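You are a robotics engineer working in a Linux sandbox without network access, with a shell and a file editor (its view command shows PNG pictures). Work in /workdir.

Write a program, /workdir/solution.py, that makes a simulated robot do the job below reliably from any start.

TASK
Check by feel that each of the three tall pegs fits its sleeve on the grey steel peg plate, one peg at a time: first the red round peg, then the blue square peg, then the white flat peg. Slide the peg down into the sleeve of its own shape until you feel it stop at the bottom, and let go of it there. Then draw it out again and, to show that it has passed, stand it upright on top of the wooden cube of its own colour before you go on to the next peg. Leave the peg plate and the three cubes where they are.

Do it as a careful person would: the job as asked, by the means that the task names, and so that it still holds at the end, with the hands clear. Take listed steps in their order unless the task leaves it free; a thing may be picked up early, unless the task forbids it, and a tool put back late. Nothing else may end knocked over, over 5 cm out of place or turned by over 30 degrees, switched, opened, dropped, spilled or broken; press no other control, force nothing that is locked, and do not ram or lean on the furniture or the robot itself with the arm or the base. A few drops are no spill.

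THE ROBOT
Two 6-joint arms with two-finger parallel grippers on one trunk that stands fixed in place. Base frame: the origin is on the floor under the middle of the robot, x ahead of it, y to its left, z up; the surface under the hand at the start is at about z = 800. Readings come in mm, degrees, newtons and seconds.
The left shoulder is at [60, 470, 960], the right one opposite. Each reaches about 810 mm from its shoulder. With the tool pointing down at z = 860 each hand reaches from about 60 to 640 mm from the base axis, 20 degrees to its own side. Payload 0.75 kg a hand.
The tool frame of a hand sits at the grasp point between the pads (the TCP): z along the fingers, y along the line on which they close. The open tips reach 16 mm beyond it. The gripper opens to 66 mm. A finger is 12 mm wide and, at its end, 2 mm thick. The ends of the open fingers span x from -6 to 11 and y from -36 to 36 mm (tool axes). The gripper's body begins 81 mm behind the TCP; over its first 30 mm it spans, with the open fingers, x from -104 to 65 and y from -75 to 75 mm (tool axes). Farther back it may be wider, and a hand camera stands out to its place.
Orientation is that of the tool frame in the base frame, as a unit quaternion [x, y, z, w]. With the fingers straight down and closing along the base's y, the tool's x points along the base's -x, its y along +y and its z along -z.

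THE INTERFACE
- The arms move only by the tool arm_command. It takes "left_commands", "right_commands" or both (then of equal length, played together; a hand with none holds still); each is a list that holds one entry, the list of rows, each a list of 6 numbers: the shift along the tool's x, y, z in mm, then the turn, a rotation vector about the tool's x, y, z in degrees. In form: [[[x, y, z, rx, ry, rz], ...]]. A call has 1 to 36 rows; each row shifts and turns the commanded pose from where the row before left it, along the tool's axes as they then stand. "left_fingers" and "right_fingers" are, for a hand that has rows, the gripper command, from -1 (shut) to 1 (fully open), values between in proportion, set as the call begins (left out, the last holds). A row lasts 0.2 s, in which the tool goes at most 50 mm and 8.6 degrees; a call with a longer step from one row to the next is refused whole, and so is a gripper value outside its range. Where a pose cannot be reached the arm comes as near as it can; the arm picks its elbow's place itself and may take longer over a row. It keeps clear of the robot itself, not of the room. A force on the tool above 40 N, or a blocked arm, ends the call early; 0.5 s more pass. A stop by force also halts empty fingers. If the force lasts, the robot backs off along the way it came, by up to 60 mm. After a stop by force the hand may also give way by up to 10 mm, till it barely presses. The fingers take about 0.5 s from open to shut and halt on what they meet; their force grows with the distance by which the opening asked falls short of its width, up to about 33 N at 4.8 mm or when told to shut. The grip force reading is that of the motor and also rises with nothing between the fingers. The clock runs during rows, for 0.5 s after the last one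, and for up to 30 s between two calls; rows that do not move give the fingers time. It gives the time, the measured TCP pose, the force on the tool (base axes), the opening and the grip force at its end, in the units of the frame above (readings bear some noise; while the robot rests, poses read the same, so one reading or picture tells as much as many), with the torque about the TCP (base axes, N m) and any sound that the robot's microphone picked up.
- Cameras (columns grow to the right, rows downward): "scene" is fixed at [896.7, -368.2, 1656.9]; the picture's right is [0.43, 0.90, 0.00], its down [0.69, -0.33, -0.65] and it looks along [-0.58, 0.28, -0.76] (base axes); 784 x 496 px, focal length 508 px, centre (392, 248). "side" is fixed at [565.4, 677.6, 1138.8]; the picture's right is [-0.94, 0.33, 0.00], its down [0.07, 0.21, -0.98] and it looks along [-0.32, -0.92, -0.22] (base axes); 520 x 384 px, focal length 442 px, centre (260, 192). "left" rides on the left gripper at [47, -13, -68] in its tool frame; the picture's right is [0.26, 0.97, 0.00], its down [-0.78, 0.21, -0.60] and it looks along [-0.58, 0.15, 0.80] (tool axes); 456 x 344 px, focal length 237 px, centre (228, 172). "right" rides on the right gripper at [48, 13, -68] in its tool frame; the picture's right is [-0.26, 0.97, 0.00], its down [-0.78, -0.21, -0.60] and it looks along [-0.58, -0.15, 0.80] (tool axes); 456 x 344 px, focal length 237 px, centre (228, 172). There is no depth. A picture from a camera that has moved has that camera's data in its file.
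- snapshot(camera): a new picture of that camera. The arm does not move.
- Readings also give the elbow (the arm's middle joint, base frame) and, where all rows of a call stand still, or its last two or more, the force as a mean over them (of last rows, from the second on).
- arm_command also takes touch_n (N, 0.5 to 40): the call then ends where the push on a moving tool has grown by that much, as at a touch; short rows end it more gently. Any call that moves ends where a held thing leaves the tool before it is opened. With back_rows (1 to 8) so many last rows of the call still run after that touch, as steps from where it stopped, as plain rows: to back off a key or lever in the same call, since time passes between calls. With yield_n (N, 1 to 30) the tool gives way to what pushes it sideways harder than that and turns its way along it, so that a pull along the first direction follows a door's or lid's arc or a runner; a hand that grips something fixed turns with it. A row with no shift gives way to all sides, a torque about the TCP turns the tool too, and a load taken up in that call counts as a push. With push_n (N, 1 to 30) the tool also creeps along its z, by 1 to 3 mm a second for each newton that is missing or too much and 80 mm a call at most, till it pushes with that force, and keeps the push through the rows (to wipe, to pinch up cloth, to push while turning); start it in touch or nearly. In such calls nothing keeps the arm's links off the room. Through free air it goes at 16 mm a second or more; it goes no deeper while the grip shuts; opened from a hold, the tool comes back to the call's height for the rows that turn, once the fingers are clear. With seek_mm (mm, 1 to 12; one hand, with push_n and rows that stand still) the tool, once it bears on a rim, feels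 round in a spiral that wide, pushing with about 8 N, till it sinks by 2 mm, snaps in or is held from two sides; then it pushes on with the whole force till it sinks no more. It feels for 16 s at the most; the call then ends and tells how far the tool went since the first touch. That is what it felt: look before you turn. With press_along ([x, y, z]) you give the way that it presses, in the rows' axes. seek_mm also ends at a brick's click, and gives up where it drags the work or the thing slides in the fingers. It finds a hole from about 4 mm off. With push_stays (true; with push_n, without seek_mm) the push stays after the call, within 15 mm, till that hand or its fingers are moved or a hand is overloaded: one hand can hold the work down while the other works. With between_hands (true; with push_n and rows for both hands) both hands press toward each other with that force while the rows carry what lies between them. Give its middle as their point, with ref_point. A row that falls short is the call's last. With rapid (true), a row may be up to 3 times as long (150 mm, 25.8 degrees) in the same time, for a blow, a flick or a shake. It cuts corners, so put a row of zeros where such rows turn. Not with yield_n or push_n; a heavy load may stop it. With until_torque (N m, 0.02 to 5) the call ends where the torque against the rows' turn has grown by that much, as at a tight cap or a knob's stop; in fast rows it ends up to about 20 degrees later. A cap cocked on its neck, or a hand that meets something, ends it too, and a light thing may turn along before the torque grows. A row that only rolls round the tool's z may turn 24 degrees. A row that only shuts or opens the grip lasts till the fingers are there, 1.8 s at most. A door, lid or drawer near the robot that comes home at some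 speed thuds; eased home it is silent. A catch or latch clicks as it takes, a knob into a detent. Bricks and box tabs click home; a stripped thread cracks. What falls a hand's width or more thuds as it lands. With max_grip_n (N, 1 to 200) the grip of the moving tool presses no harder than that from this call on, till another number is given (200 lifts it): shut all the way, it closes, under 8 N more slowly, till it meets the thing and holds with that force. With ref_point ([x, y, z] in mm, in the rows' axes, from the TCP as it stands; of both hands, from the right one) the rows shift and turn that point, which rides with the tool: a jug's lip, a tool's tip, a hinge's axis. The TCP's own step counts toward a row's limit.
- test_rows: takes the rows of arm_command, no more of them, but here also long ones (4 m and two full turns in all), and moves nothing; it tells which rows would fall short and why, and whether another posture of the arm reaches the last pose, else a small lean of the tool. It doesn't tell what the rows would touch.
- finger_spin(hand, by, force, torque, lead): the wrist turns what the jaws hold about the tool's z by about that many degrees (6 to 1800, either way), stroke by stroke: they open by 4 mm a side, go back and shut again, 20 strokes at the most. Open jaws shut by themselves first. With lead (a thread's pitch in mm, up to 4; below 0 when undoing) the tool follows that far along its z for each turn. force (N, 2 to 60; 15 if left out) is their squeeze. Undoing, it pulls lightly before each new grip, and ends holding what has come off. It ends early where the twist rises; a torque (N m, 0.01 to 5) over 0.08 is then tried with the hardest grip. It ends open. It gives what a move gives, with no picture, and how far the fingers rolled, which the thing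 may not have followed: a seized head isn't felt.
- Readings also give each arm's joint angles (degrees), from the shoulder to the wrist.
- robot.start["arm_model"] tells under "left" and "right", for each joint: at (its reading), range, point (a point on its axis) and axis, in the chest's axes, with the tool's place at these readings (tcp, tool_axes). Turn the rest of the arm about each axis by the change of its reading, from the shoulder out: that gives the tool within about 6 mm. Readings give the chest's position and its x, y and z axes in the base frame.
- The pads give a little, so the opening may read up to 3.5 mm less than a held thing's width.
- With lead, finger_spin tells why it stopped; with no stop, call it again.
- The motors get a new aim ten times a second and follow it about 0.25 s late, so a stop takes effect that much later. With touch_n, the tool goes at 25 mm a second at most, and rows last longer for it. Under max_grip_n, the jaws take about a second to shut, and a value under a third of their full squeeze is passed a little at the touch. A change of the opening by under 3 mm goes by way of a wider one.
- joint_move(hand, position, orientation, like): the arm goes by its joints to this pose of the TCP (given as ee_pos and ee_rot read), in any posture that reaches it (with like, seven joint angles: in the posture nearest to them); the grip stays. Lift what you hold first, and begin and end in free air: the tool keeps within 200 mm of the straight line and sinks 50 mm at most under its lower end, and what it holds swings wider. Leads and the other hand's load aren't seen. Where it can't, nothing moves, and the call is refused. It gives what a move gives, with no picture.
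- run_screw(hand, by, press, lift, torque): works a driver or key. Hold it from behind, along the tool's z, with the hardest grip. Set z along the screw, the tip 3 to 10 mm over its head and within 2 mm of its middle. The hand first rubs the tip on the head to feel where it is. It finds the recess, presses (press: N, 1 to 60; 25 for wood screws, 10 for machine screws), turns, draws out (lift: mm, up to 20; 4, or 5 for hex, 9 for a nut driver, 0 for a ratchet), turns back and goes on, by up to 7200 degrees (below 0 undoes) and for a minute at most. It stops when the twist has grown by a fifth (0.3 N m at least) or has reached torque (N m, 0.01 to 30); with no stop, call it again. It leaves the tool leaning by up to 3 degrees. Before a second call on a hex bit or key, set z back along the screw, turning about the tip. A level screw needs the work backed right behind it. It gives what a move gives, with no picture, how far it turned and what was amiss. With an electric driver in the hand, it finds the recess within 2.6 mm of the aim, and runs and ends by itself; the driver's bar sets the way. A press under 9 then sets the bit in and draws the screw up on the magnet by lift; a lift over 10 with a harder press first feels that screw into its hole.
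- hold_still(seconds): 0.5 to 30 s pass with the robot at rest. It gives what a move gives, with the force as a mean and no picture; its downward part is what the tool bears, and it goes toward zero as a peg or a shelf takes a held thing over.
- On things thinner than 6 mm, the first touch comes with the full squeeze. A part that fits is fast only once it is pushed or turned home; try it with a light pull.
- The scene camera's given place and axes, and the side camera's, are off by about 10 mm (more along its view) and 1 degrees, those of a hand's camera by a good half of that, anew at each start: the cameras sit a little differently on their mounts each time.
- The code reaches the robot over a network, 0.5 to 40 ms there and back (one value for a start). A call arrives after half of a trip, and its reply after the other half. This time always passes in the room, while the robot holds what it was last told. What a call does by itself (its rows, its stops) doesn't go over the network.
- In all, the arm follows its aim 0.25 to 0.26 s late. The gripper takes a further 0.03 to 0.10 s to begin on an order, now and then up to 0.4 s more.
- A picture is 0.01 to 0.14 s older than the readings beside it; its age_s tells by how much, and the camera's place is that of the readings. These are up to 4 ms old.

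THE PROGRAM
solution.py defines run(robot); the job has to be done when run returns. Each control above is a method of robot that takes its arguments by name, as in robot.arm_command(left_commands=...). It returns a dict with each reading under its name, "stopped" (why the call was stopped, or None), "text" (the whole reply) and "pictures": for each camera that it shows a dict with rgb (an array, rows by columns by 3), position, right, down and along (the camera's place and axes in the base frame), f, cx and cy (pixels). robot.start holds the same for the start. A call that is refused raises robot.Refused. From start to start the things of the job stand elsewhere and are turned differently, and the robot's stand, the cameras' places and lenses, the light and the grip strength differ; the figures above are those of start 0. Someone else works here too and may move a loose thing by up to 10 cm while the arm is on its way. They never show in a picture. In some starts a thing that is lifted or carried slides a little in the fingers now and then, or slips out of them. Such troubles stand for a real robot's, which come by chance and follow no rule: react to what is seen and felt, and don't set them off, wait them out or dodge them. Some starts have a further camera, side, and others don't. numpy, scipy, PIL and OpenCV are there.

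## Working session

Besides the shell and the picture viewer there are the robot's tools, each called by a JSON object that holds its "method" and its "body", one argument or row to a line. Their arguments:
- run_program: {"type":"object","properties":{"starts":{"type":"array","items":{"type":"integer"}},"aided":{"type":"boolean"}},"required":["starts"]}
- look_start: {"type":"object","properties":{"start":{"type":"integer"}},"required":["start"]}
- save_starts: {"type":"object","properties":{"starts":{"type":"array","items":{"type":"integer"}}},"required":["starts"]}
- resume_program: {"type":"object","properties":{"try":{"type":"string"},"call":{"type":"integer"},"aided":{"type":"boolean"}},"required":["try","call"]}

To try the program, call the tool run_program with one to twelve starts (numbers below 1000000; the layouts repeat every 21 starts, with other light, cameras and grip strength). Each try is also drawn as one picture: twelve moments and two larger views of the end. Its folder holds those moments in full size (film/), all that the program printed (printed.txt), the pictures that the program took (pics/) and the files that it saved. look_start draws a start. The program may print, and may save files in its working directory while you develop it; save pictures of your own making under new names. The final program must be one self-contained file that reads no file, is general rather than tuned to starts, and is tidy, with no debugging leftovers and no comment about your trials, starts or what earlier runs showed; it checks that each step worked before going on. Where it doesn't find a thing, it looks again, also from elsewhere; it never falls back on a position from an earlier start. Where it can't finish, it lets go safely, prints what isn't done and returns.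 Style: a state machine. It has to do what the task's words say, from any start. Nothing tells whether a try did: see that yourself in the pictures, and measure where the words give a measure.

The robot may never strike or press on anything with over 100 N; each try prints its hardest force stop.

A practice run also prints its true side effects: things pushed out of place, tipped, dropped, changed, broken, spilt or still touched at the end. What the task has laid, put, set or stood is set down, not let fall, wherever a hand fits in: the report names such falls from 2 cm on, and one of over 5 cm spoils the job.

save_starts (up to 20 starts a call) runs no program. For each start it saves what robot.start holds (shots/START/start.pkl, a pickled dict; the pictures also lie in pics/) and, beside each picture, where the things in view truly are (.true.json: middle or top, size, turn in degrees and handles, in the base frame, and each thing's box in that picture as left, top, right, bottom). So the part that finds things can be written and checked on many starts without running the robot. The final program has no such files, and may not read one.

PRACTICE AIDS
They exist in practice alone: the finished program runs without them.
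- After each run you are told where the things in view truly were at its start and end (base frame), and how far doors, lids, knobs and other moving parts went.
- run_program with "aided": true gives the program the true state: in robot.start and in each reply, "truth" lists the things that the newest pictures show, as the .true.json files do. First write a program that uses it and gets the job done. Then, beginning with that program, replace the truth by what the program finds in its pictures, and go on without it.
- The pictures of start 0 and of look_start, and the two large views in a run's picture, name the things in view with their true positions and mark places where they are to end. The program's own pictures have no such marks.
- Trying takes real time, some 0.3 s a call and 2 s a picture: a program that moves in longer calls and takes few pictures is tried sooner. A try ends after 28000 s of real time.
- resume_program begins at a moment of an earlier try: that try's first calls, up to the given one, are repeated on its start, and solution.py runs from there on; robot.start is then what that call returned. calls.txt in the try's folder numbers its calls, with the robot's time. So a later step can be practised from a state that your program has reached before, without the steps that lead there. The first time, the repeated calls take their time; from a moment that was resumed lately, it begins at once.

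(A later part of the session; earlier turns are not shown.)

View /tmp/m.png

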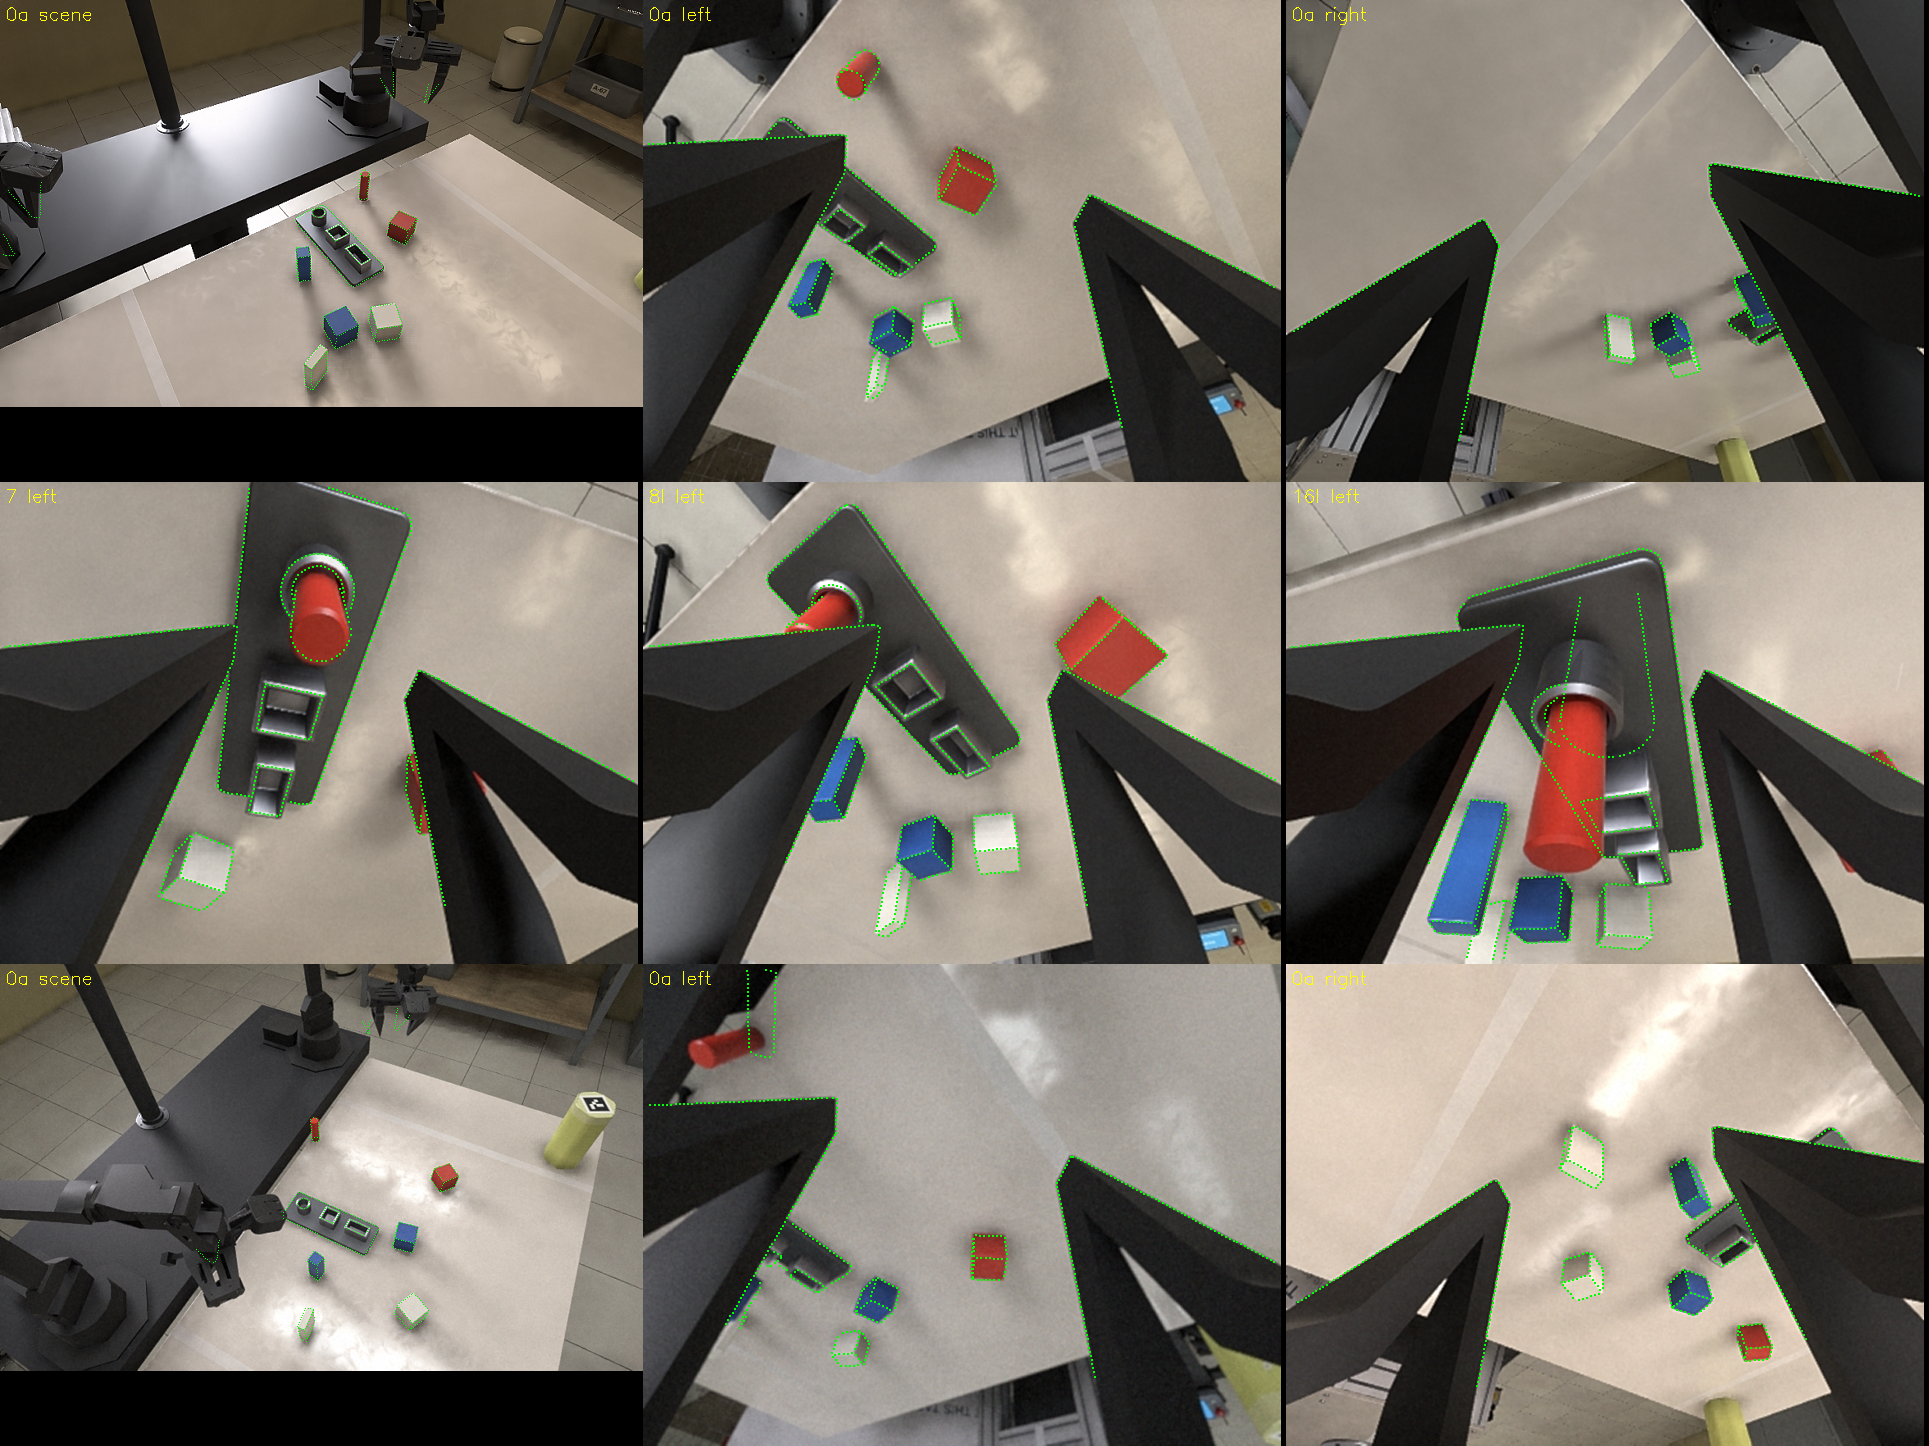

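```bash
cd /workdir && ls && wc -l src/*.py && cat src/a_head.py src/b_shapes.py src/c_vision.py
```

```text
build.sh
dev
pics
reach.py
runs
shots
solution.py
src
start0
tab.py
   77 src/a_head.py
  125 src/b_shapes.py
  307 src/c_vision.py
   48 src/d_kin.py
  277 src/e_world.py
   93 src/f_arm.py
  189 src/g_plan.py
  268 src/h_job.py
 1384 total
"""Try three pegs in their sleeves by feel and stand each on the cube of its colour.

Units are mm, degrees, newtons and seconds. A pose is a 4 x 4 matrix; a twist is a shift
followed by a rotation vector.
"""
import collections
import copy
import enum
import functools
import itertools
from dataclasses import dataclass

import cv2
import numpy as np
from scipy.spatial.transform import Rotation

# ---------------------------------------------------------------------------- geometry

inv = np.linalg.inv
norm = np.linalg.norm


def turn(x=0.0, y=0.0, z=0.0):
    return cv2.Rodrigues(np.radians([x, y, z]))[0]


def pose(place=(0, 0, 0), axes=None):
    matrix = np.eye(4)
    matrix[:3, 3] = place
    if axes is not None:
        matrix[:3, :3] = axes
    return matrix


def from_twist(twist):
    return pose(twist[:3], turn(*twist[3:]))


def to_twist(matrix):
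    return np.r_[matrix[:3, 3], np.degrees(Rotation.from_matrix(matrix[:3, :3]).as_rotvec())]


def carry(matrix, points):
    return np.asarray(points) @ matrix[:3, :3].T + matrix[:3, 3]


def raised(matrix, height):
    return pose((0, 0, height)) @ matrix


def backed(tool, distance):
    return tool @ pose((0, 0, -distance))


def gap(one, other, mm_per_degree=1.0):
    """How far two poses lie apart: the shift or the weighted turn, whichever is more."""
    angle = np.degrees(np.arccos(np.clip(((one[:3, :3] * other[:3, :3]).sum() - 1) / 2, -1, 1)))
    return max(norm(one[:3, 3] - other[:3, 3]), mm_per_degree * angle)


def line(start, end, count=8):
    twist = to_twist(inv(start) @ end)
    return [start @ from_twist(share * twist) for share in np.linspace(0, 1, count + 1)[1:]]


def yaw_of(matrix):
    return np.degrees(np.arctan2(matrix[1, 0], matrix[0, 0]))


def lean_of(matrix):
    return np.degrees(np.arccos(np.clip(matrix[2, 2], -1, 1)))


def unit(vectors):
    return vectors / np.maximum(norm(vectors, axis=-1, keepdims=True), 1e-9)


# ---------------------------------------------------------------------------- shapes

def rectangle(length, width, z, x=0.0, y=0.0):
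    signs = np.array([[1, -1, 0], [1, 1, 0], [-1, 1, 0], [-1, -1, 0]])
    return signs * [length / 2, width / 2, 0] + [x, y, z]


def circle(radius, z, x=0.0, corners=24):
    angle = np.arange(corners) * 2 * np.pi / corners
    return np.c_[x + radius * np.cos(angle), radius * np.sin(angle), np.full(corners, z)]


def rounded(length, width, radius, z):
    arcs = np.roll(circle(radius, 0, corners=12), 3, axis=0)
    centres = rectangle(length - 2 * radius, width - 2 * radius, z)
    return np.vstack([centre + arcs[np.arange(3 * k, 3 * k + 4) % 12]
                      for k, centre in enumerate(centres)])


class Solid:
    """A convex core between two rings of corners, padded all round so that its edges are rounded."""

    def __init__(self, low, high, padding=0.0):
        self.padding = padding
        count = len(low)
        index = np.arange(count)
        next_low, next_high = np.roll(low, -1, axis=0), np.roll(high, -1, axis=0)
        sides = unit(np.cross(next_low - low, high - low))
        self.corners = np.vstack([low, high])
        self.normals = np.vstack([sides, [0, 0, -1], [0, 0, 1]])
        self.levels = np.r_[(sides * low).sum(1), -low[0, 2], high[0, 2]]
        self.starts = np.vstack([low, high, low])
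        self.ends = np.vstack([next_low, next_high, high])
        self.faces = np.c_[np.tile(index, 3),
                           np.r_[index * 0 + count, index * 0 + count + 1, (index - 1) % count]]
        self.sharp = np.r_[np.ones(2 * count, bool), np.full(count, count == 4)]

    def edges(self, eye):
        """Masks of the edges on the silhouette and of the creases inside it."""
        one, other = (self.normals @ eye > self.levels)[self.faces].T
        return one ^ other, one & other & self.sharp

    def hides(self, eye, points, margin):
        room = self.levels + self.padding + margin - self.normals @ eye
        rate = (points - eye) @ self.normals.T
        share = room / np.where(abs(rate) < 1e-9, 1e-9, rate)
        enter = np.where(rate <= -1e-9, share, 0).max(1, initial=0)
        leave = np.where(rate > -1e-9, share, 1).min(1, initial=1)
        return enter < leave

    def distance(self, points):
        return (points @ self.normals.T - self.levels).max(-1) - self.padding

    def skin(self):
        """Points all over the surface, 13 mm apart at most."""
        def between(one, other):
            return np.linspace(one, other, int(norm(other - one, axis=-1).max() / 13) + 2)
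        low, high = np.split(self.corners, 2)
        rings = [*between(low * 0 + low.mean(0), low), *between(low, high), *between(high, high * 0 + high.mean(0))]
        return np.unique(np.vstack([np.vstack(between(ring, np.roll(ring, 1, axis=0))) for ring in rings]), axis=0)


@dataclass(eq=False)
class Shape:
    look: str               # how its silhouette shows: red, blue, dark or any
    solids: list
    period: float = 360.0   # the turn about z that maps it onto itself; 0 if round
    rings: tuple = ()       # further lines: (corners, look, fewest and most px per mm)
    screens: tuple = ()     # solids that hide what lies behind them but are not matched


def box(length, width, low, high, x=0.0, y=0.0):
    return Solid(rectangle(length, width, low, x, y), rectangle(length, width, high, x, y))


def block(length, width, height, radius):
    return Solid(*(rectangle(length - 2 * radius, width - 2 * radius, side * (height / 2 - radius))
                   for side in (-1, 1)), radius)


@functools.cache
def jaws(opening):
    """The two fingers in the tool frame."""
    wedges, roots = [], []
    for side in (-1, 1):
        tip, waist, knuckle, bulge, root = (
            rectangle(length, thickness, z, x, side * (opening / 2 + recess + thickness / 2))
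            for z, x, length, recess, thickness in FINGER_SECTIONS)
        wedges.append(Solid(waist, tip))
        roots += [Solid(bulge, knuckle), Solid(root, bulge)]
    return Shape("dark", wedges, screens=tuple(roots))


# z, middle and length along x, distance from the gripping plane, thickness
FINGER_SECTIONS = ((15.6, 4.9, 9.9, 0.05, 1.7), (-36.5, 0.8, 39.2, 5.2, 19.5),
                   (-34, 0.9, 41, 3.8, 21.5), (-48, 4, 56, 5, 38), (-66, 3, 58, 6, 38))
TABLE_Z = 800.0
PEG_LENGTH = 75.0
CUBE_SIDE = 45.0
SLEEVE_FLOOR = 13.0
SLEEVE_TOP = 38.0
HALF = PEG_LENGTH / 2
SLEEVES = {"red peg": -70.0, "blue peg": 0.0, "white peg": 70.0}   # each peg's place along the plate
SECTIONS = {"red peg": (21, 21), "blue peg": (25, 25), "white peg": (41, 15)}

SHAPES = {
    "plate": Shape(
        "dark", [Solid(rounded(219.7, 79.7, 7.2, 0), rounded(219.7, 79.7, 7.2, 8.7))],
        rings=((rectangle(33, 33, 36.5), "ridge", 0, 99),
               (rectangle(49, 23, 36.5, 70), "ridge", 0, 99),
               (circle(14.6, 36.5, -70), "ridge", 0, 0.9),
               (circle(12.1, 37.3, -70), "any", 0.9, 99),
               (circle(17.1, 37.3, -70), "any", 0.9, 99)),
        screens=(Solid(circle(17, 9, -70), circle(17, 36.5, -70)),
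                 box(38, 38, 9, 36.5), box(54, 28, 9, 36.5, 70))),
    "red cube": Shape("red", [block(*3 * [CUBE_SIDE], 1.8)], 90),
    "blue cube": Shape("blue", [block(*3 * [CUBE_SIDE], 1.8)], 90),
    "red peg": Shape("red", [Solid(circle(8.3, -35.3), circle(8.3, 35.3), 2.2)], 0),
    "blue peg": Shape("blue", [block(*SECTIONS["blue peg"], PEG_LENGTH, 1.4)], 90),
    "white cube": Shape("any", [block(*3 * [CUBE_SIDE], 1.8)], 90),
    "white peg": Shape("any", [block(*SECTIONS["white peg"], PEG_LENGTH, 1.2)], 180),
}


# ---------------------------------------------------------------------------- pictures

LOOKS = ("any", "dark", "red", "blue", "ridge")
DIRECTIONS = 12


@functools.cache
def line_filter(direction, ridge):
    """A filter for a step or a bright line across the direction, and its peak footprint."""
    angle = np.pi * direction / DIRECTIONS
    y, x = np.mgrid[-6:7, -6:7]
    across = x * np.cos(angle) + y * np.sin(angle)
    along = y * np.cos(angle) - x * np.sin(angle)
    width = 1.3 if ridge else 0.9
    bell = np.exp(-0.5 * (across / width) ** 2 - 0.5 * (along / 2.5) ** 2)
    kernel = bell * (1 - (across / width) ** 2 if ridge else across)
    kernel -= bell * kernel.sum() / bell.sum()
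    footprint = (abs(along) < 0.6) & (abs(across) < 1.6)
    return np.float32(2 * kernel / abs(kernel).sum()), np.uint8(footprint)


class View:
    """One picture, prepared for matching the edges of shapes."""

    def __init__(self, picture):
        self.rgb = np.float32(picture["rgb"])
        self.height, self.width = self.rgb.shape[:2]
        self.focal = picture["f"]
        self.centre = np.array([picture["cx"], picture["cy"]]) - 0.5
        self.grey = self.rgb.mean(2)
        soft = cv2.GaussianBlur(self.rgb, (0, 0), 0.8)
        logs = np.log(soft + 8)
        tint = logs[..., ::2] - logs[..., 1:2]
        plain = (self.grey >= np.median(self.grey)) & (abs(tint).max(2) < 0.3)
        if plain.any():
            tint = tint - np.median(tint[plain], axis=0)
        self.masks = {"red": (tint[..., 0] > 0.36) & (tint[..., 1] > -0.6 * tint[..., 0]),
                      "blue": (tint[..., 1] - tint[..., 0] > 0.42) & (tint[..., 1] > 0.2)}
        coloured = self.masks["red"] | self.masks["blue"]
        pale = soft.mean(2) > 0.45 * np.percentile(self.grey, 80)
        wires = self.grey < 0.78 * cv2.morphologyEx(self.grey, cv2.MORPH_CLOSE, np.ones((3, 3)))
        smooth = cv2.dilate(np.uint8(wires), np.ones((9, 9))) == 0
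        self.masks.update(any=pale & smooth & (abs(tint).max(2) < 0.22), dark=~coloured)
        self.grain = max(0.35, 1.48 * np.median(abs(
            cv2.filter2D(self.grey, -1, line_filter(0, False)[0])[(self.grey > 40) & (self.grey < 245)])))
        self.gaps = {}

    def pixels(self, points):
        return points[..., :2] / np.maximum(points[..., 2:], 1.0) * self.focal + self.centre

    def inside(self, pixels, border=3):
        return ((pixels >= border) & (pixels < [self.width - 1 - border, self.height - 1 - border])).all(-1)

    def flat_index(self, pixels):
        whole = np.rint(pixels).astype(np.int32)
        return whole[..., 1].clip(0, self.height - 1) * self.width + whole[..., 0].clip(0, self.width - 1)

    def gap_maps(self, look):
        """For each outward direction, the distance from every pixel to the next such edge."""
        if look not in self.gaps:
            coloured = look in ("red", "blue")
            if coloured:
                source, least = np.float32(self.masks[look]), 0.4
            else:
                level = cv2.blur(self.grey, (5, 5))
                source = self.grey
                least = 3.5 * self.grain + level * {"any": 0.004, "dark": 0.15, "ridge": 0.08}[look]
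            filters = [line_filter(k, look == "ridge") for k in range(DIRECTIONS)]
            answers = np.array([cv2.filter2D(source, -1, kernel) for kernel, _ in filters])
            least = np.maximum(least, 0.8 * abs(answers).max(0))
            signed = look not in ("any", "ridge")
            maps = []
            for sign in (1, -1)[:1 + signed]:
                for answer, (_, footprint) in zip(answers, filters):
                    answer = abs(answer) if look == "any" else answer * (-sign if coloured else sign)
                    edge = (answer > least) & (answer >= cv2.dilate(answer, footprint))
                    gap = cv2.distanceTransform(np.uint8(~edge), cv2.DIST_L2, 3)
                    gap[[0, -1]] = gap[:, [0, -1]] = 60
                    maps.append(np.uint8(4 * np.minimum(gap, 60)))
            self.gaps[look] = np.array(maps * (2 - signed)).reshape(2 * DIRECTIONS, -1)
        return self.gaps[look]

    def match(self, outline, pixels, blur):
        """How well each of many placings of the outline's points lies on edges, from 0 to 1."""
        angle = np.arctan2(outline.normals[:, 1], outline.normals[:, 0])
        direction = np.rint(angle * DIRECTIONS / np.pi).astype(int) % (2 * DIRECTIONS)
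        index = self.flat_index(pixels)
        worth = np.float32(1 / (1 + (np.arange(256) / 4 / blur) ** 2))
        total = np.zeros(len(pixels))
        for look in np.unique(outline.looks):
            chosen = outline.looks == look
            total += worth[self.gap_maps(LOOKS[look])[direction[chosen], index[:, chosen]]].sum(1)
        return total / len(angle)

    def edge_offsets(self, outline, reach):
        """Across each outline point: the way to the picture's edge, and how clear that edge is."""
        steps = np.arange(-reach - 3, reach + 3.1, 0.5)
        tangents = outline.normals[:, ::-1] * [1, -1]
        line = outline.pixels[:, None] + steps[:, None] * outline.normals[:, None]
        profile = np.mean([cv2.remap(self.rgb, np.float32(line + side * tangents[:, None]), None,
                                     cv2.INTER_LINEAR, borderMode=cv2.BORDER_REPLICATE)
                           for side in (-1, 0, 1)], axis=0)
        near = norm(outline.pixels[:, None] - outline.pixels, axis=2) < 5
        near = near & (outline.edges[:, None] == outline.edges)
        profile = np.float32(np.tensordot(near / near.sum(1, keepdims=True), profile, 1))
        slope = np.gradient(cv2.GaussianBlur(profile, (7, 1), 1.2), axis=1) * 5
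        strength = np.sqrt((slope ** 2).mean(2))
        looks = np.array(LOOKS)[outline.looks]
        strength[looks == "dark"] *= np.where(slope[looks == "dark"].sum(2) > 0, 1, 0.3)
        for colour, axis in (("red", [-1, 1, 0]), ("blue", [1, 0, -1])):
            fading = np.gradient(cv2.GaussianBlur(np.log(profile + 8), (9, 1), 2), axis=1) @ axis
            strength[looks == colour] *= np.where(fading[looks == colour] > 0.02, 1, 0.1)
        grey = profile.mean(2)
        ridge = 3 * (cv2.GaussianBlur(grey, (11, 1), 2.0) - cv2.GaussianBlur(grey, (21, 1), 4.0))
        strength[looks == "ridge"] = ridge[looks == "ridge"].clip(0)

        before, middle, after = strength[:, :-2], strength[:, 1:-1], strength[:, 2:]
        steps = steps[1:-1]
        peaks = (middle >= before) & (middle > after) & (abs(steps) <= reach)
        best = np.argmax(peaks * middle * np.exp(-(steps / reach) ** 2 * 1.5), axis=1)
        before, middle, after, found = (a[np.arange(len(best)), best] for a in (before, middle, after, peaks))
        offset = steps[best] + (0.25 * (after - before) / np.maximum(2 * middle - before - after, 1e-6)).clip(-0.3, 0.3)
        return offset, found * middle ** 4 / (middle ** 4 + (4 * self.grain + 1) ** 4)


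class Outline:
    """Points on the edges of a shape that a camera sees; `place` is the shape's pose in the camera's frame."""

    def __init__(self, view, shape, place, others=(), spacing=3.0):
        eye = inv(place)[:3, 3]
        scale = view.focal / max(place[2, 3], 30)
        parts = []
        for solid in shape.solids:
            silhouette, creases = solid.edges(eye)
            parts.append((solid.starts[silhouette], solid.ends[silhouette], shape.look))
            if shape.look != "dark" and solid.padding * scale < 3:
                bulge = solid.padding * unit(solid.normals[solid.faces[creases]].sum(1))
                parts.append((solid.starts[creases] + bulge, solid.ends[creases] + bulge, "any"))
        parts += [(ring, np.roll(ring, -1, axis=0), look)
                  for ring, look, low, high in shape.rings if low <= scale < high]
        starts, ends = (np.vstack([part[k] for part in parts]) for k in (0, 1))
        counts = [len(part[0]) for part in parts]
        looks = np.repeat([LOOKS.index(part[2]) for part in parts], counts)
        middles = np.repeat([(part[0] + part[1]).sum(0) / max(2 * len(part[0]), 1) for part in parts], counts, axis=0)

        first, last = carry(place, starts), carry(place, ends)
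        run = view.pixels(last) - view.pixels(first)
        length = norm(run, axis=1).clip(0, 900) * (np.minimum(first[:, 2], last[:, 2]) > 5)
        ticks = np.arange(spacing / 2, length.sum(), spacing)
        edges = np.searchsorted(np.cumsum(length), ticks).clip(0, len(length) - 1)
        share = 1 - (np.cumsum(length)[edges] - ticks) / length[edges]
        share = share * first[edges, 2] / (share * first[edges, 2] + (1 - share) * last[edges, 2])
        local = starts[edges] + share[:, None] * (ends - starts)[edges]
        points = carry(place, local)

        normals = unit(run[edges, ::-1] * [1, -1])
        inward = view.pixels(0.99 * points + 0.01 * carry(place, middles[edges])) - view.pixels(points)
        normals *= np.where((normals * inward).sum(1) > 0, -1, 1)[:, None]
        outward = unit(np.c_[normals * points[:, 2:], -(normals * points[:, :2]).sum(1)])
        points += outward * shape.solids[0].padding * (edges < counts[0])[:, None]
        looks = looks[edges]

        shown = view.inside(view.pixels(points))
        for solid in shape.screens:
            shown &= ~solid.hides(eye, local, -0.4)
        for other, other_place in others:
            back = inv(other_place)
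            for solid in (*other.solids, *other.screens):
                shown &= ~solid.hides(back[:3, 3], carry(back, points), 0.8)
                if other.look == shape.look != "dark":
                    looks[solid.hides(back[:3, 3], carry(back, 9 * points), 0.8)] = LOOKS.index("any")
        self.shown = shown.mean() if len(shown) else 0.0
        self.local, self.points, self.normals = local[shown], points[shown], normals[shown]
        self.edges, self.looks = edges[shown], looks[shown]
        self.pixels = view.pixels(self.points)
        self.axes, self.focal = place[:3, :3], view.focal

    def __len__(self):
        return len(self.edges)

    def motion(self):
        """How each point's pixel moves with a twist of the shape: points x 2 x 6."""
        spins = np.radians(np.cross(np.eye(3), self.local[:, None]))
        moves = np.concatenate([np.broadcast_to(np.eye(3), spins.shape), spins], axis=1) @ self.axes.T
        depth = self.points[:, None, 2:]
        flow = (moves[..., :2] - moves[..., 2:] * self.points[:, None, :2] / depth) * self.focal / depth
        return flow.transpose(0, 2, 1)


@dataclass
class Sighting:
    place: np.ndarray        # the fitted pose in the camera's frame
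    information: np.ndarray  # what the edges tell about a twist from there
    pull: np.ndarray         # information times the twist that the edges ask for
    support: float           # the share of the shown outline that lies on edges
    points: int
    surprise: float          # distance from the expected pose, in standard deviations


def rough_fit(view, shape, place, spread, others):
    """The twist that lays the outline on edges, by a narrowing random search within `spread`."""
    random = np.random.default_rng(0)
    prior = inv(spread)
    twist = np.zeros(6)
    for stage in range(2):
        outline = Outline(view, shape, place @ from_twist(twist), others, 5.0)
        if len(outline) < 6:
            break
        motion = np.float32(outline.motion())
        effect = np.einsum("nai,naj->ij", motion, motion) / len(outline)
        scatter = np.sqrt(np.trace(effect @ spread))
        if scatter < 1.0:
            break
        blur = max(2.0, scatter / 3) if stage == 0 else 2.0
        crowd, jitter = twist[None], 2.5 * spread if stage == 0 else inv(prior + effect / 9)
        while blur > 0.9:
            noise = random.standard_normal((900, 6)) @ np.linalg.cholesky(jitter).T
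            crowd = np.vstack([crowd, crowd[random.integers(len(crowd), size=900)] + noise])
            pixels = outline.pixels + np.tensordot(np.float32(crowd - twist), motion, (1, 2))
            score = view.match(outline, pixels, blur) - 0.003 * ((crowd @ prior) * crowd).sum(1)
            crowd = crowd[np.argsort(-score)[:30]]
            jitter = inv(2 * prior + effect / (0.6 * blur) ** 2)
            blur *= 0.75
        twist = crowd[0]
    return twist


def fit(view, shape, place, spread, others=()):
    """Fit a shape that is expected at `place` with the covariance `spread`; None if too little shows."""
    spread = spread + 1e-4 * np.eye(6)
    prior = inv(spread)
    twist = rough_fit(view, shape, place, spread, others)
    for reach in (4, 3, 2.5, 2, 2):
        fitted = place @ from_twist(twist)
        outline = Outline(view, shape, fitted, others)
        if len(outline) < 10:
            return None
        offset, clarity = view.edge_offsets(outline, reach)
        rows = np.einsum("na,nai->ni", outline.normals, outline.motion())
        variance = 0.3 ** 2 + (0.15 * view.focal / outline.points[:, 2]) ** 2
        variance *= 2 + np.bincount(outline.edges)[outline.edges] / 5
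        step = np.zeros(6)
        for _ in range(4):
            miss = offset - rows @ step
            weight = clarity / variance / (1 + (miss / (0.4 * reach)) ** 2) ** 2
            information, pull = rows.T @ (rows * weight[:, None]), rows.T @ (weight * offset)
            step = np.linalg.solve(information + prior, pull - prior @ twist)
        twist = to_twist(from_twist(twist) @ from_twist(step))
    hits = clarity / (1 + (miss / np.maximum(1.0, 0.5 * view.focal / outline.points[:, 2])) ** 4)
    faint = (outline.looks == LOOKS.index("any")) & (shape.look != "any")
    support = np.average(hits, weights=np.where(faint, 0.3 + 0.7 * hits, 1))
    return Sighting(fitted, information, pull, support, len(outline), np.sqrt(twist @ prior @ twist))


def cover(view, shape, place):
    """The pixels that a shape covers."""
    mask = np.zeros((view.height, view.width), np.uint8)
    for solid in (*shape.solids, *shape.screens):
        corners = carry(place, solid.corners)
        if corners[:, 2].max() > 5:
            cv2.fillConvexPoly(mask, cv2.convexHull(np.int32(view.pixels(corners).clip(-3e4, 3e4).round())), 1)
    return mask > 0


def colour_share(view, shape, place, others):
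    """The share of a shape's uncovered pixels that have its colour."""
    own = cv2.erode(np.uint8(cover(view, shape, place)), np.ones((3, 3))) > 0
    free = own.copy()
    for other, other_place in others:
        free &= ~cover(view, other, other_place)
    return view.masks[shape.look][free].mean() if free.sum() > 20 else 0.0


def candidates(view, camera, shape, rests, area, free, count=4):
    """The poses that match best among the rests, shifted all over the area (x and y limits)."""
    back = inv(camera)
    allowed = (cv2.blur(np.float32(view.masks[shape.look]), (7, 7)) > 0.3).ravel()
    known = np.float32(~free).ravel()
    step = 6.0 if shape.rings else 3.0
    tile = np.c_[np.mgrid[-10:10, -10:10].reshape(2, -1).T * step, np.zeros(400)]
    found = []
    for x, y in itertools.product(*(np.arange(low, high, 20 * step) + 10 * step for low, high in area)):
        for rest in rests:
            centres = carry(back, tile + (x, y, rest[2, 3]))
            pixels = view.pixels(centres)
            keep = view.inside(pixels) & allowed[view.flat_index(pixels)] & (centres[:, 2] > 40)
            if not keep.any():
                continue
            middle = tile[keep].mean(0) + (x, y, 0)
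            place = back @ pose(middle) @ rest
            outline = Outline(view, shape, place, spacing=max(3.0, 6 * view.focal / place[2, 3]))
            if len(outline) < 12:
                continue
            shifts = tile[keep] + (x, y, 0) - middle
            pixels = view.pixels(np.float32(outline.points) + np.float32(shifts @ back[:3, :3].T)[:, None])
            blur = max(1.5, 0.7 * step * view.focal / place[2, 3])
            score = view.match(outline, pixels, blur) - 0.3 * known[view.flat_index(pixels)].mean(1) ** 2
            found.append((score.max() * outline.shown ** 0.5, pose(middle + shifts[score.argmax()]) @ rest))
    best = []
    for _, place in sorted(found, key=lambda item: -item[0]):
        if sum(norm(place[:3, 3] - other[:3, 3]) < 20 for other in best) < 2:
            best.append(place)
        if len(best) == count:
            break
    return best
```

```bash
cd /workdir && cat src/d_kin.py src/e_world.py
```

```text
# ---------------------------------------------------------------------------- kinematics

SIDES = {"left": 1, "right": -1}
SHOULDERS = {hand: np.array([60.0, 470.0 * side, 960.0]) for hand, side in SIDES.items()}
ELBOW_OFFSET, UPPER_ARM, FOREARM, HAND_LENGTH = 59.55, 300.0, 300.0, 199.7
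POINTING_DOWN = np.diag([-1.0, 1.0, -1.0])

LINKS = tuple(Shape("dark", [], screens=screens) for screens in (
    (box(90, 90, -130, 340, 10),),
    (box(80, 80, -90, 330),),
    (box(169, 150, -140, -81, -19.5), box(80, 80, -230, -140), box(50, 120, -81, 10))))


def link_poses(hand, joints):
    """Poses of the upper arm, the forearm and the tool."""
    upper = pose(SHOULDERS[hand], turn(z=joints[0]) @ turn(y=joints[1]))
    fore = upper @ pose((ELBOW_OFFSET, 0, UPPER_ARM), turn(y=joints[2]))
    wrist = fore @ pose((0, 0, FOREARM), turn(z=joints[3]) @ turn(y=joints[4]))
    return upper, fore, wrist @ pose((0, 0, HAND_LENGTH), turn(z=joints[5]))


def tool_pose(hand, joints):
    return link_poses(hand, joints)[2]


def wrist_of(hand, tool):
    return tool[:3, 3] - HAND_LENGTH * tool[:3, 2] - SHOULDERS[hand]


def joints_for(hand, tool):
    """Joint angles with the elbow up; a pose out of reach gives the stretched arm."""
    wrist = wrist_of(hand, tool)
    upper, crank = np.hypot(ELBOW_OFFSET, UPPER_ARM), np.arctan2(ELBOW_OFFSET, UPPER_ARM)
    span = min(norm(wrist), upper + FOREARM - 2)
    bend = np.arccos((span ** 2 - upper ** 2 - FOREARM ** 2) / (2 * upper * FOREARM))
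    rise = np.arccos((span ** 2 + upper ** 2 - FOREARM ** 2) / (2 * upper * span))
    waist, shoulder, elbow = np.degrees([
        np.arctan2(wrist[1], wrist[0]), np.arctan2(norm(wrist[:2]), wrist[2]) - rise - crank, bend + crank])
    rest = (turn(z=waist) @ turn(y=shoulder + elbow)).T @ tool[:3, :3]
    return np.array([waist, shoulder, elbow, *np.degrees([
        np.arctan2(rest[1, 2], rest[0, 2]), np.arccos(min(rest[2, 2], 1)), np.arctan2(rest[2, 1], -rest[2, 0])])])


def hand_axes(heading, tilt):
    """Fingers down, then tilted toward the heading; they close across it."""
    return turn(z=heading) @ turn(y=-tilt) @ POINTING_DOWN


# ---------------------------------------------------------------------------- what is believed

WORK_DEPTH, WORK_WIDTH = (180, 780), 960
STANDING = np.array([4, 4, 0.1, 0.1, 0.1, 8])   # standard deviations of a thing just found
FALLEN = np.array([4, 4, 4, 6, 6, 6])
PLAY = np.array([0.7, 0.7, 0.7, 0.25, 0.25, 0.25])
ARM_ERRORS = {"mount": (3.5, 3.5, 8, 0.5, 0.5, 0.5), "joints": (1.1, 0.5, 0.6, 3, 1.4, 2.4),
              "base": (3, 3, 2.5), "tool": (1.3, 1, 1.3, 0.2, 0.2, 0.2), "play": PLAY}


def cube_of(peg):
    return peg.replace("peg", "cube")


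def seats(peg, base, sweep=360):
    """The poses in which a peg stands in its sleeve or on its cube, in the frame of that base."""
    if base == "plate":
        place, step = (SLEEVES[peg], 0, SLEEVE_FLOOR + HALF), SHAPES[peg].period or 15
    else:
        place, step = (0, 0, CUBE_SIDE / 2 + HALF), 15
    return [pose(place, turn(z=yaw)) for yaw in np.arange(0, sweep, step)]


def looseness(place):
    return STANDING if lean_of(place) < 10 else FALLEN


def upright_rests(name):
    height = TABLE_Z + {"plate": 0, "cube": CUBE_SIDE / 2, "peg": HALF}[name.split()[-1]]
    step = 5 if name == "plate" else 15
    return [pose((0, 0, height), turn(z=yaw)) for yaw in np.arange(0, SHAPES[name].period or 1, step)]


def lying_rests(name):
    size = np.ptp(SHAPES[name].solids[0].corners, axis=0)
    sides = {round(size[0]): 0, round(size[1]): 90}
    return [pose((0, 0, TABLE_Z + height / 2), turn(z=yaw) @ turn(y=90) @ turn(z=roll))
            for height, roll in sides.items() for yaw in range(0, 180, 10)]


class World:
    """A Kalman filter over the errors of the cameras and arms and the poses of the things."""

    def __init__(self, start):
        deviations = {"scene": (8, 8, 18, 1, 1, 1), "table": (4,)}
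        deviations.update({(hand, part): value for hand in SIDES for part, value in ARM_ERRORS.items()})
        deviations.update({name: STANDING for name in SHAPES})
        ends = np.cumsum([len(value) for value in deviations.values()])
        self.slots = {key: np.arange(end - len(value), end) for (key, value), end in zip(deviations.items(), ends)}
        self.state = np.zeros(ends[-1])
        self.spread = np.diag(np.concatenate(list(deviations.values())) ** 2.0)
        self.anchors = {}   # name: pose on which its state builds
        self.holders = {}   # name: hand that holds it
        self.joints = {hand: joints_for(hand, read_tool(start, hand)) for hand in SIDES}
        self.openings = {hand: start[f"{hand}_width"] for hand in SIDES}
        self.mounts = {hand: inv(read_tool(start, hand)) @ read_camera(start["pictures"][hand]) for hand in SIDES}
        self.mounts["scene"] = read_camera(start["pictures"]["scene"])

    def part(self, key):
        return self.state[self.slots[key]]

    def base_error(self, hand):
        return pose(self.part((hand, "base")) + (0, 0, *self.part("table")))

    def tool_error(self, hand):
        return from_twist(self.part((hand, "tool")) + self.part((hand, "play")))

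    def tool(self, hand, readings=None):
        """Where the tool truly is, now or at other joint readings."""
        joints = (self.joints[hand] if readings is None else readings) + self.part((hand, "joints"))
        return self.base_error(hand) @ tool_pose(hand, joints) @ self.tool_error(hand)

    def readings_for(self, hand, tool):
        """What the joints read when the tool truly is at this pose."""
        nominal = inv(self.base_error(hand)) @ tool @ inv(self.tool_error(hand))
        return joints_for(hand, nominal) - self.part((hand, "joints"))

    def camera(self, camera):
        if camera == "scene":
            return self.mounts[camera] @ from_twist(self.part(camera))
        return self.tool(camera) @ self.mounts[camera] @ from_twist(self.part((camera, "mount")))

    def place(self, name):
        """The pose of a thing, or of a hand's fingers."""
        if name in SIDES:
            return self.tool(name)
        own = self.anchors[name] @ from_twist(self.part(name))
        return self.tool(self.holders[name]) @ own if name in self.holders else own

    def shape(self, name):
        return jaws(round(self.openings[name], 1)) if name in SIDES else SHAPES[name]

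    def put(self, name, place, deviations, holder=None):
        """Start afresh with a thing at this place, on its own or in a hand."""
        self.holders.pop(name, None)
        self.anchors[name] = place
        if holder:
            self.holders[name] = holder
            self.anchors[name] = inv(self.tool(holder)) @ place
        self.fade(name, 0.0, deviations)

    def forget(self, name):
        self.anchors.pop(name, None)
        self.holders.pop(name, None)

    def fade(self, key, kept, deviations):
        slot = self.slots[key]
        self.state[slot] *= kept
        self.spread[slot] *= kept
        self.spread[:, slot] *= kept
        self.spread[slot, slot] += (1 - kept ** 2) * np.square(deviations)

    def loosen(self, key, deviations):
        self.spread[self.slots[key], self.slots[key]] += np.square(deviations)

    def take_readings(self, reply):
        for hand in SIDES:
            joints = joints_for(hand, read_tool(reply, hand))
            self.fade((hand, "play"), 0.97 * np.exp(-norm(joints - self.joints[hand]) / 25), PLAY)
            self.joints[hand] = joints
            self.openings[hand] = reply[f"{hand}_width"]

    def seen_from(self, camera, name):
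        """A thing's pose in a camera's frame, and how its twist depends on the state."""
        keys = ["scene", "table"] + [name] * (name in SHAPES)
        keys += [(hand, part) for hand in {camera, self.holders.get(name)} & set(SIDES) for part in ARM_ERRORS]
        place = inv(self.camera(camera)) @ self.place(name)
        slopes = np.zeros((6, len(self.state)))
        for index in np.concatenate([self.slots[key] for key in keys]):
            self.state[index] += 0.01
            slopes[:, index] = to_twist(inv(self.camera(camera) @ place) @ self.place(name)) / 0.01
            self.state[index] -= 0.01
        return place, slopes

    def in_the_way(self, camera, name):
        """All other shapes that a camera may see, with their poses in its frame."""
        shapes = [(self.shape(other), self.place(other))
                  for other in (*self.anchors, *SIDES) if other != name]
        for hand in set(SIDES) - {camera}:
            shapes += zip(LINKS, link_poses(hand, self.joints[hand]))
        back = inv(self.camera(camera))
        return [(shape, back @ place) for shape, place in shapes]

    def sight(self, view, camera, name):
        """Fit a thing near where it is believed to be; None unless it is clearly there."""
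        place, slopes = self.seen_from(camera, name)
        shape, others = self.shape(name), self.in_the_way(camera, name)
        sighting = fit(view, shape, place, slopes @ self.spread @ slopes.T + model_error(view, shape, place), others)
        if sighting is None or sighting.points < 20 or sighting.surprise > 5.5:
            return None
        if sighting.support < (0.45 if shape.look == "any" else 0.55):
            return None
        if name in SHAPES and colour_share(view, shape, sighting.place, others) < 0.6:
            return None
        return sighting

    def learn(self, view, camera, name, sighting):
        """Update the state with a sighting."""
        damping = inv(np.eye(6) + sighting.information @ model_error(view, self.shape(name), sighting.place))
        information, pull = damping @ sighting.information, damping @ sighting.pull
        before = self.state.copy()
        for _ in range(2):
            place, slopes = self.seen_from(camera, name)
            gain = self.spread @ slopes.T @ inv(np.eye(6) + information @ slopes @ self.spread @ slopes.T)
            miss = to_twist(inv(place) @ sighting.place) + slopes @ (self.state - before)
            self.state = before + gain @ (pull + information @ miss)
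        self.spread -= gain @ information @ slopes @ self.spread
        self.spread = (self.spread + self.spread.T) / 2

    def shown(self, view, camera, name):
        """The share of a thing's outline that the picture ought to show."""
        place = inv(self.camera(camera)) @ self.place(name)
        return Outline(view, self.shape(name), place, self.in_the_way(camera, name), 6.0).shown

    def worth(self, view, camera, name):
        """How much a picture can tell about a thing: more the larger and the more of it shows."""
        shown = self.shown(view, camera, name)
        scale = view.focal / norm(self.camera(camera)[:3, 3] - self.place(name)[:3, 3])
        return shown * np.sqrt(min(scale, 2.0)) if shown > 0.25 and scale > 0.3 else 0.0

    def weigh(self, views, name):
        """Learn from pictures of a thing. Returns the evidence that it is there, and the most there could be."""
        worths = {camera: self.worth(view, camera, name) for camera, view in views.items()}
        evidence = 0.0
        for camera in sorted(filter(worths.get, worths), key=worths.get, reverse=True):
            sighting = self.sight(views[camera], camera, name)
            if sighting:
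                self.learn(views[camera], camera, name, sighting)
            evidence += worths[camera] * (sighting.support - 0.45 if sighting else -0.2)
        return evidence, 0.55 * sum(worths.values())

    def guesses(self, views, name, search):
        """Groups of places where a thing may have got to, each with its deviations, the likeliest first."""
        if name in self.holders:
            yield [(self.place(name), self.slack(name, *size)) for size in ((4, 6), (10, 15))]
            return
        if name in self.anchors:
            yield [(self.place(name), 1.5 * looseness(self.place(name)))]
        if not search:
            return
        middle = self.place("plate")[1, 3] if "plate" in self.anchors else 0.0
        area = (WORK_DEPTH, (middle - WORK_WIDTH / 2, middle + WORK_WIDTH / 2))
        frees = {camera: ~np.any([cover(view, *other) for other in self.in_the_way(camera, name)], axis=0)
                 for camera, view in views.items()}
        for rests in (upright_rests(name), lying_rests(name))[:1 + (name in SLEEVES)]:
            yield [(place, looseness(place)) for camera, view in views.items()
                   for place in candidates(view, self.camera(camera), SHAPES[name], rests, area, frees[camera])]
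        if name in SLEEVES:
            yield [(self.place(base) @ seat, STANDING) for base in ("plate", cube_of(name))
                   if base in self.anchors for seat in seats(name, base, SHAPES[name].period or 1)]

    def review(self, views, name, search):
        """Bring the belief about a thing in line with the pictures. Tells whether they show it."""
        best, best_evidence, best_most = None, 0.12, np.inf
        if name in self.anchors:
            trial = copy.deepcopy(self)
            trial.loosen(name, self.slack(name, 0.7, 0.8) if name in self.holders else looseness(self.place(name)) / 20)
            evidence, most = trial.weigh(views, name)
            if most < 0.15:
                return False
            if evidence > 0:
                best, best_evidence, best_most = trial, evidence + 0.15 * most, most
        groups = self.guesses(views, name, search and best is None)
        while best_evidence < 0.75 * best_most or best_evidence < 0.2:
            group = next(groups, None)
            if group is None:
                break
            for place, deviations in group:
                trial = copy.deepcopy(self)
                trial.put(name, place, deviations, self.holders.get(name))
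                evidence, most = trial.weigh(views, name)
                if evidence > best_evidence and not trial.overlaps(name):
                    best, best_evidence, best_most = trial, evidence, most
        if best:
            vars(self).update(vars(best))
        return best is not None

    def slack(self, name, shift, swing):
        """Deviations of a held peg, which can slide along the pads and swing between them."""
        across = abs(self.anchors[name][1, :3]) > 0.7
        return np.r_[np.where(across, 0.2, shift), np.where(across, swing, 0.3)]

    def room(self, points, ignored=()):
        """The least distance from these points to the things that stand about."""
        least = np.inf
        for name in set(self.anchors) - set(self.holders) - set(ignored):
            local = carry(inv(self.place(name)), points)
            local = local[norm(local, axis=1) < (170 if name == "plate" else 90)]
            for solid in (*SHAPES[name].solids, *SHAPES[name].screens):
                least = min(least, solid.distance(local).min(initial=np.inf))
        return least

    def overlaps(self, name):
        core = SHAPES[name].solids[0].corners * np.array([0, 0.4, 0.8])[:, None, None]
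        return self.room(carry(self.place(name), core.reshape(-1, 3)), [name]) < -3


def model_error(view, shape, place):
    """The covariance of the twist that blur and rounded edges may add to a sighting."""
    size = np.median(np.ptp(np.vstack([solid.corners for solid in shape.solids]), axis=0))
    distance = norm(place[:3, 3])
    blur = np.hypot(0.15, 0.25 * distance / view.focal)
    ray = place[:3, :3].T @ place[:3, 3] * blur / size
    error = np.diag(np.repeat([blur, np.degrees(blur / max(size, 50)) / 1.5], 3) ** 2)
    error[:3, :3] += np.outer(ray, ray)
    return error


def read_tool(reply, hand):
    return pose(reply[f"{hand}_ee_pos"], Rotation.from_quat(reply[f"{hand}_ee_rot"]).as_matrix())


def read_camera(picture):
    axes = np.c_[picture["right"], picture["down"], picture["along"]]
    return pose(picture["position"], Rotation.from_matrix(axes).as_matrix())
```

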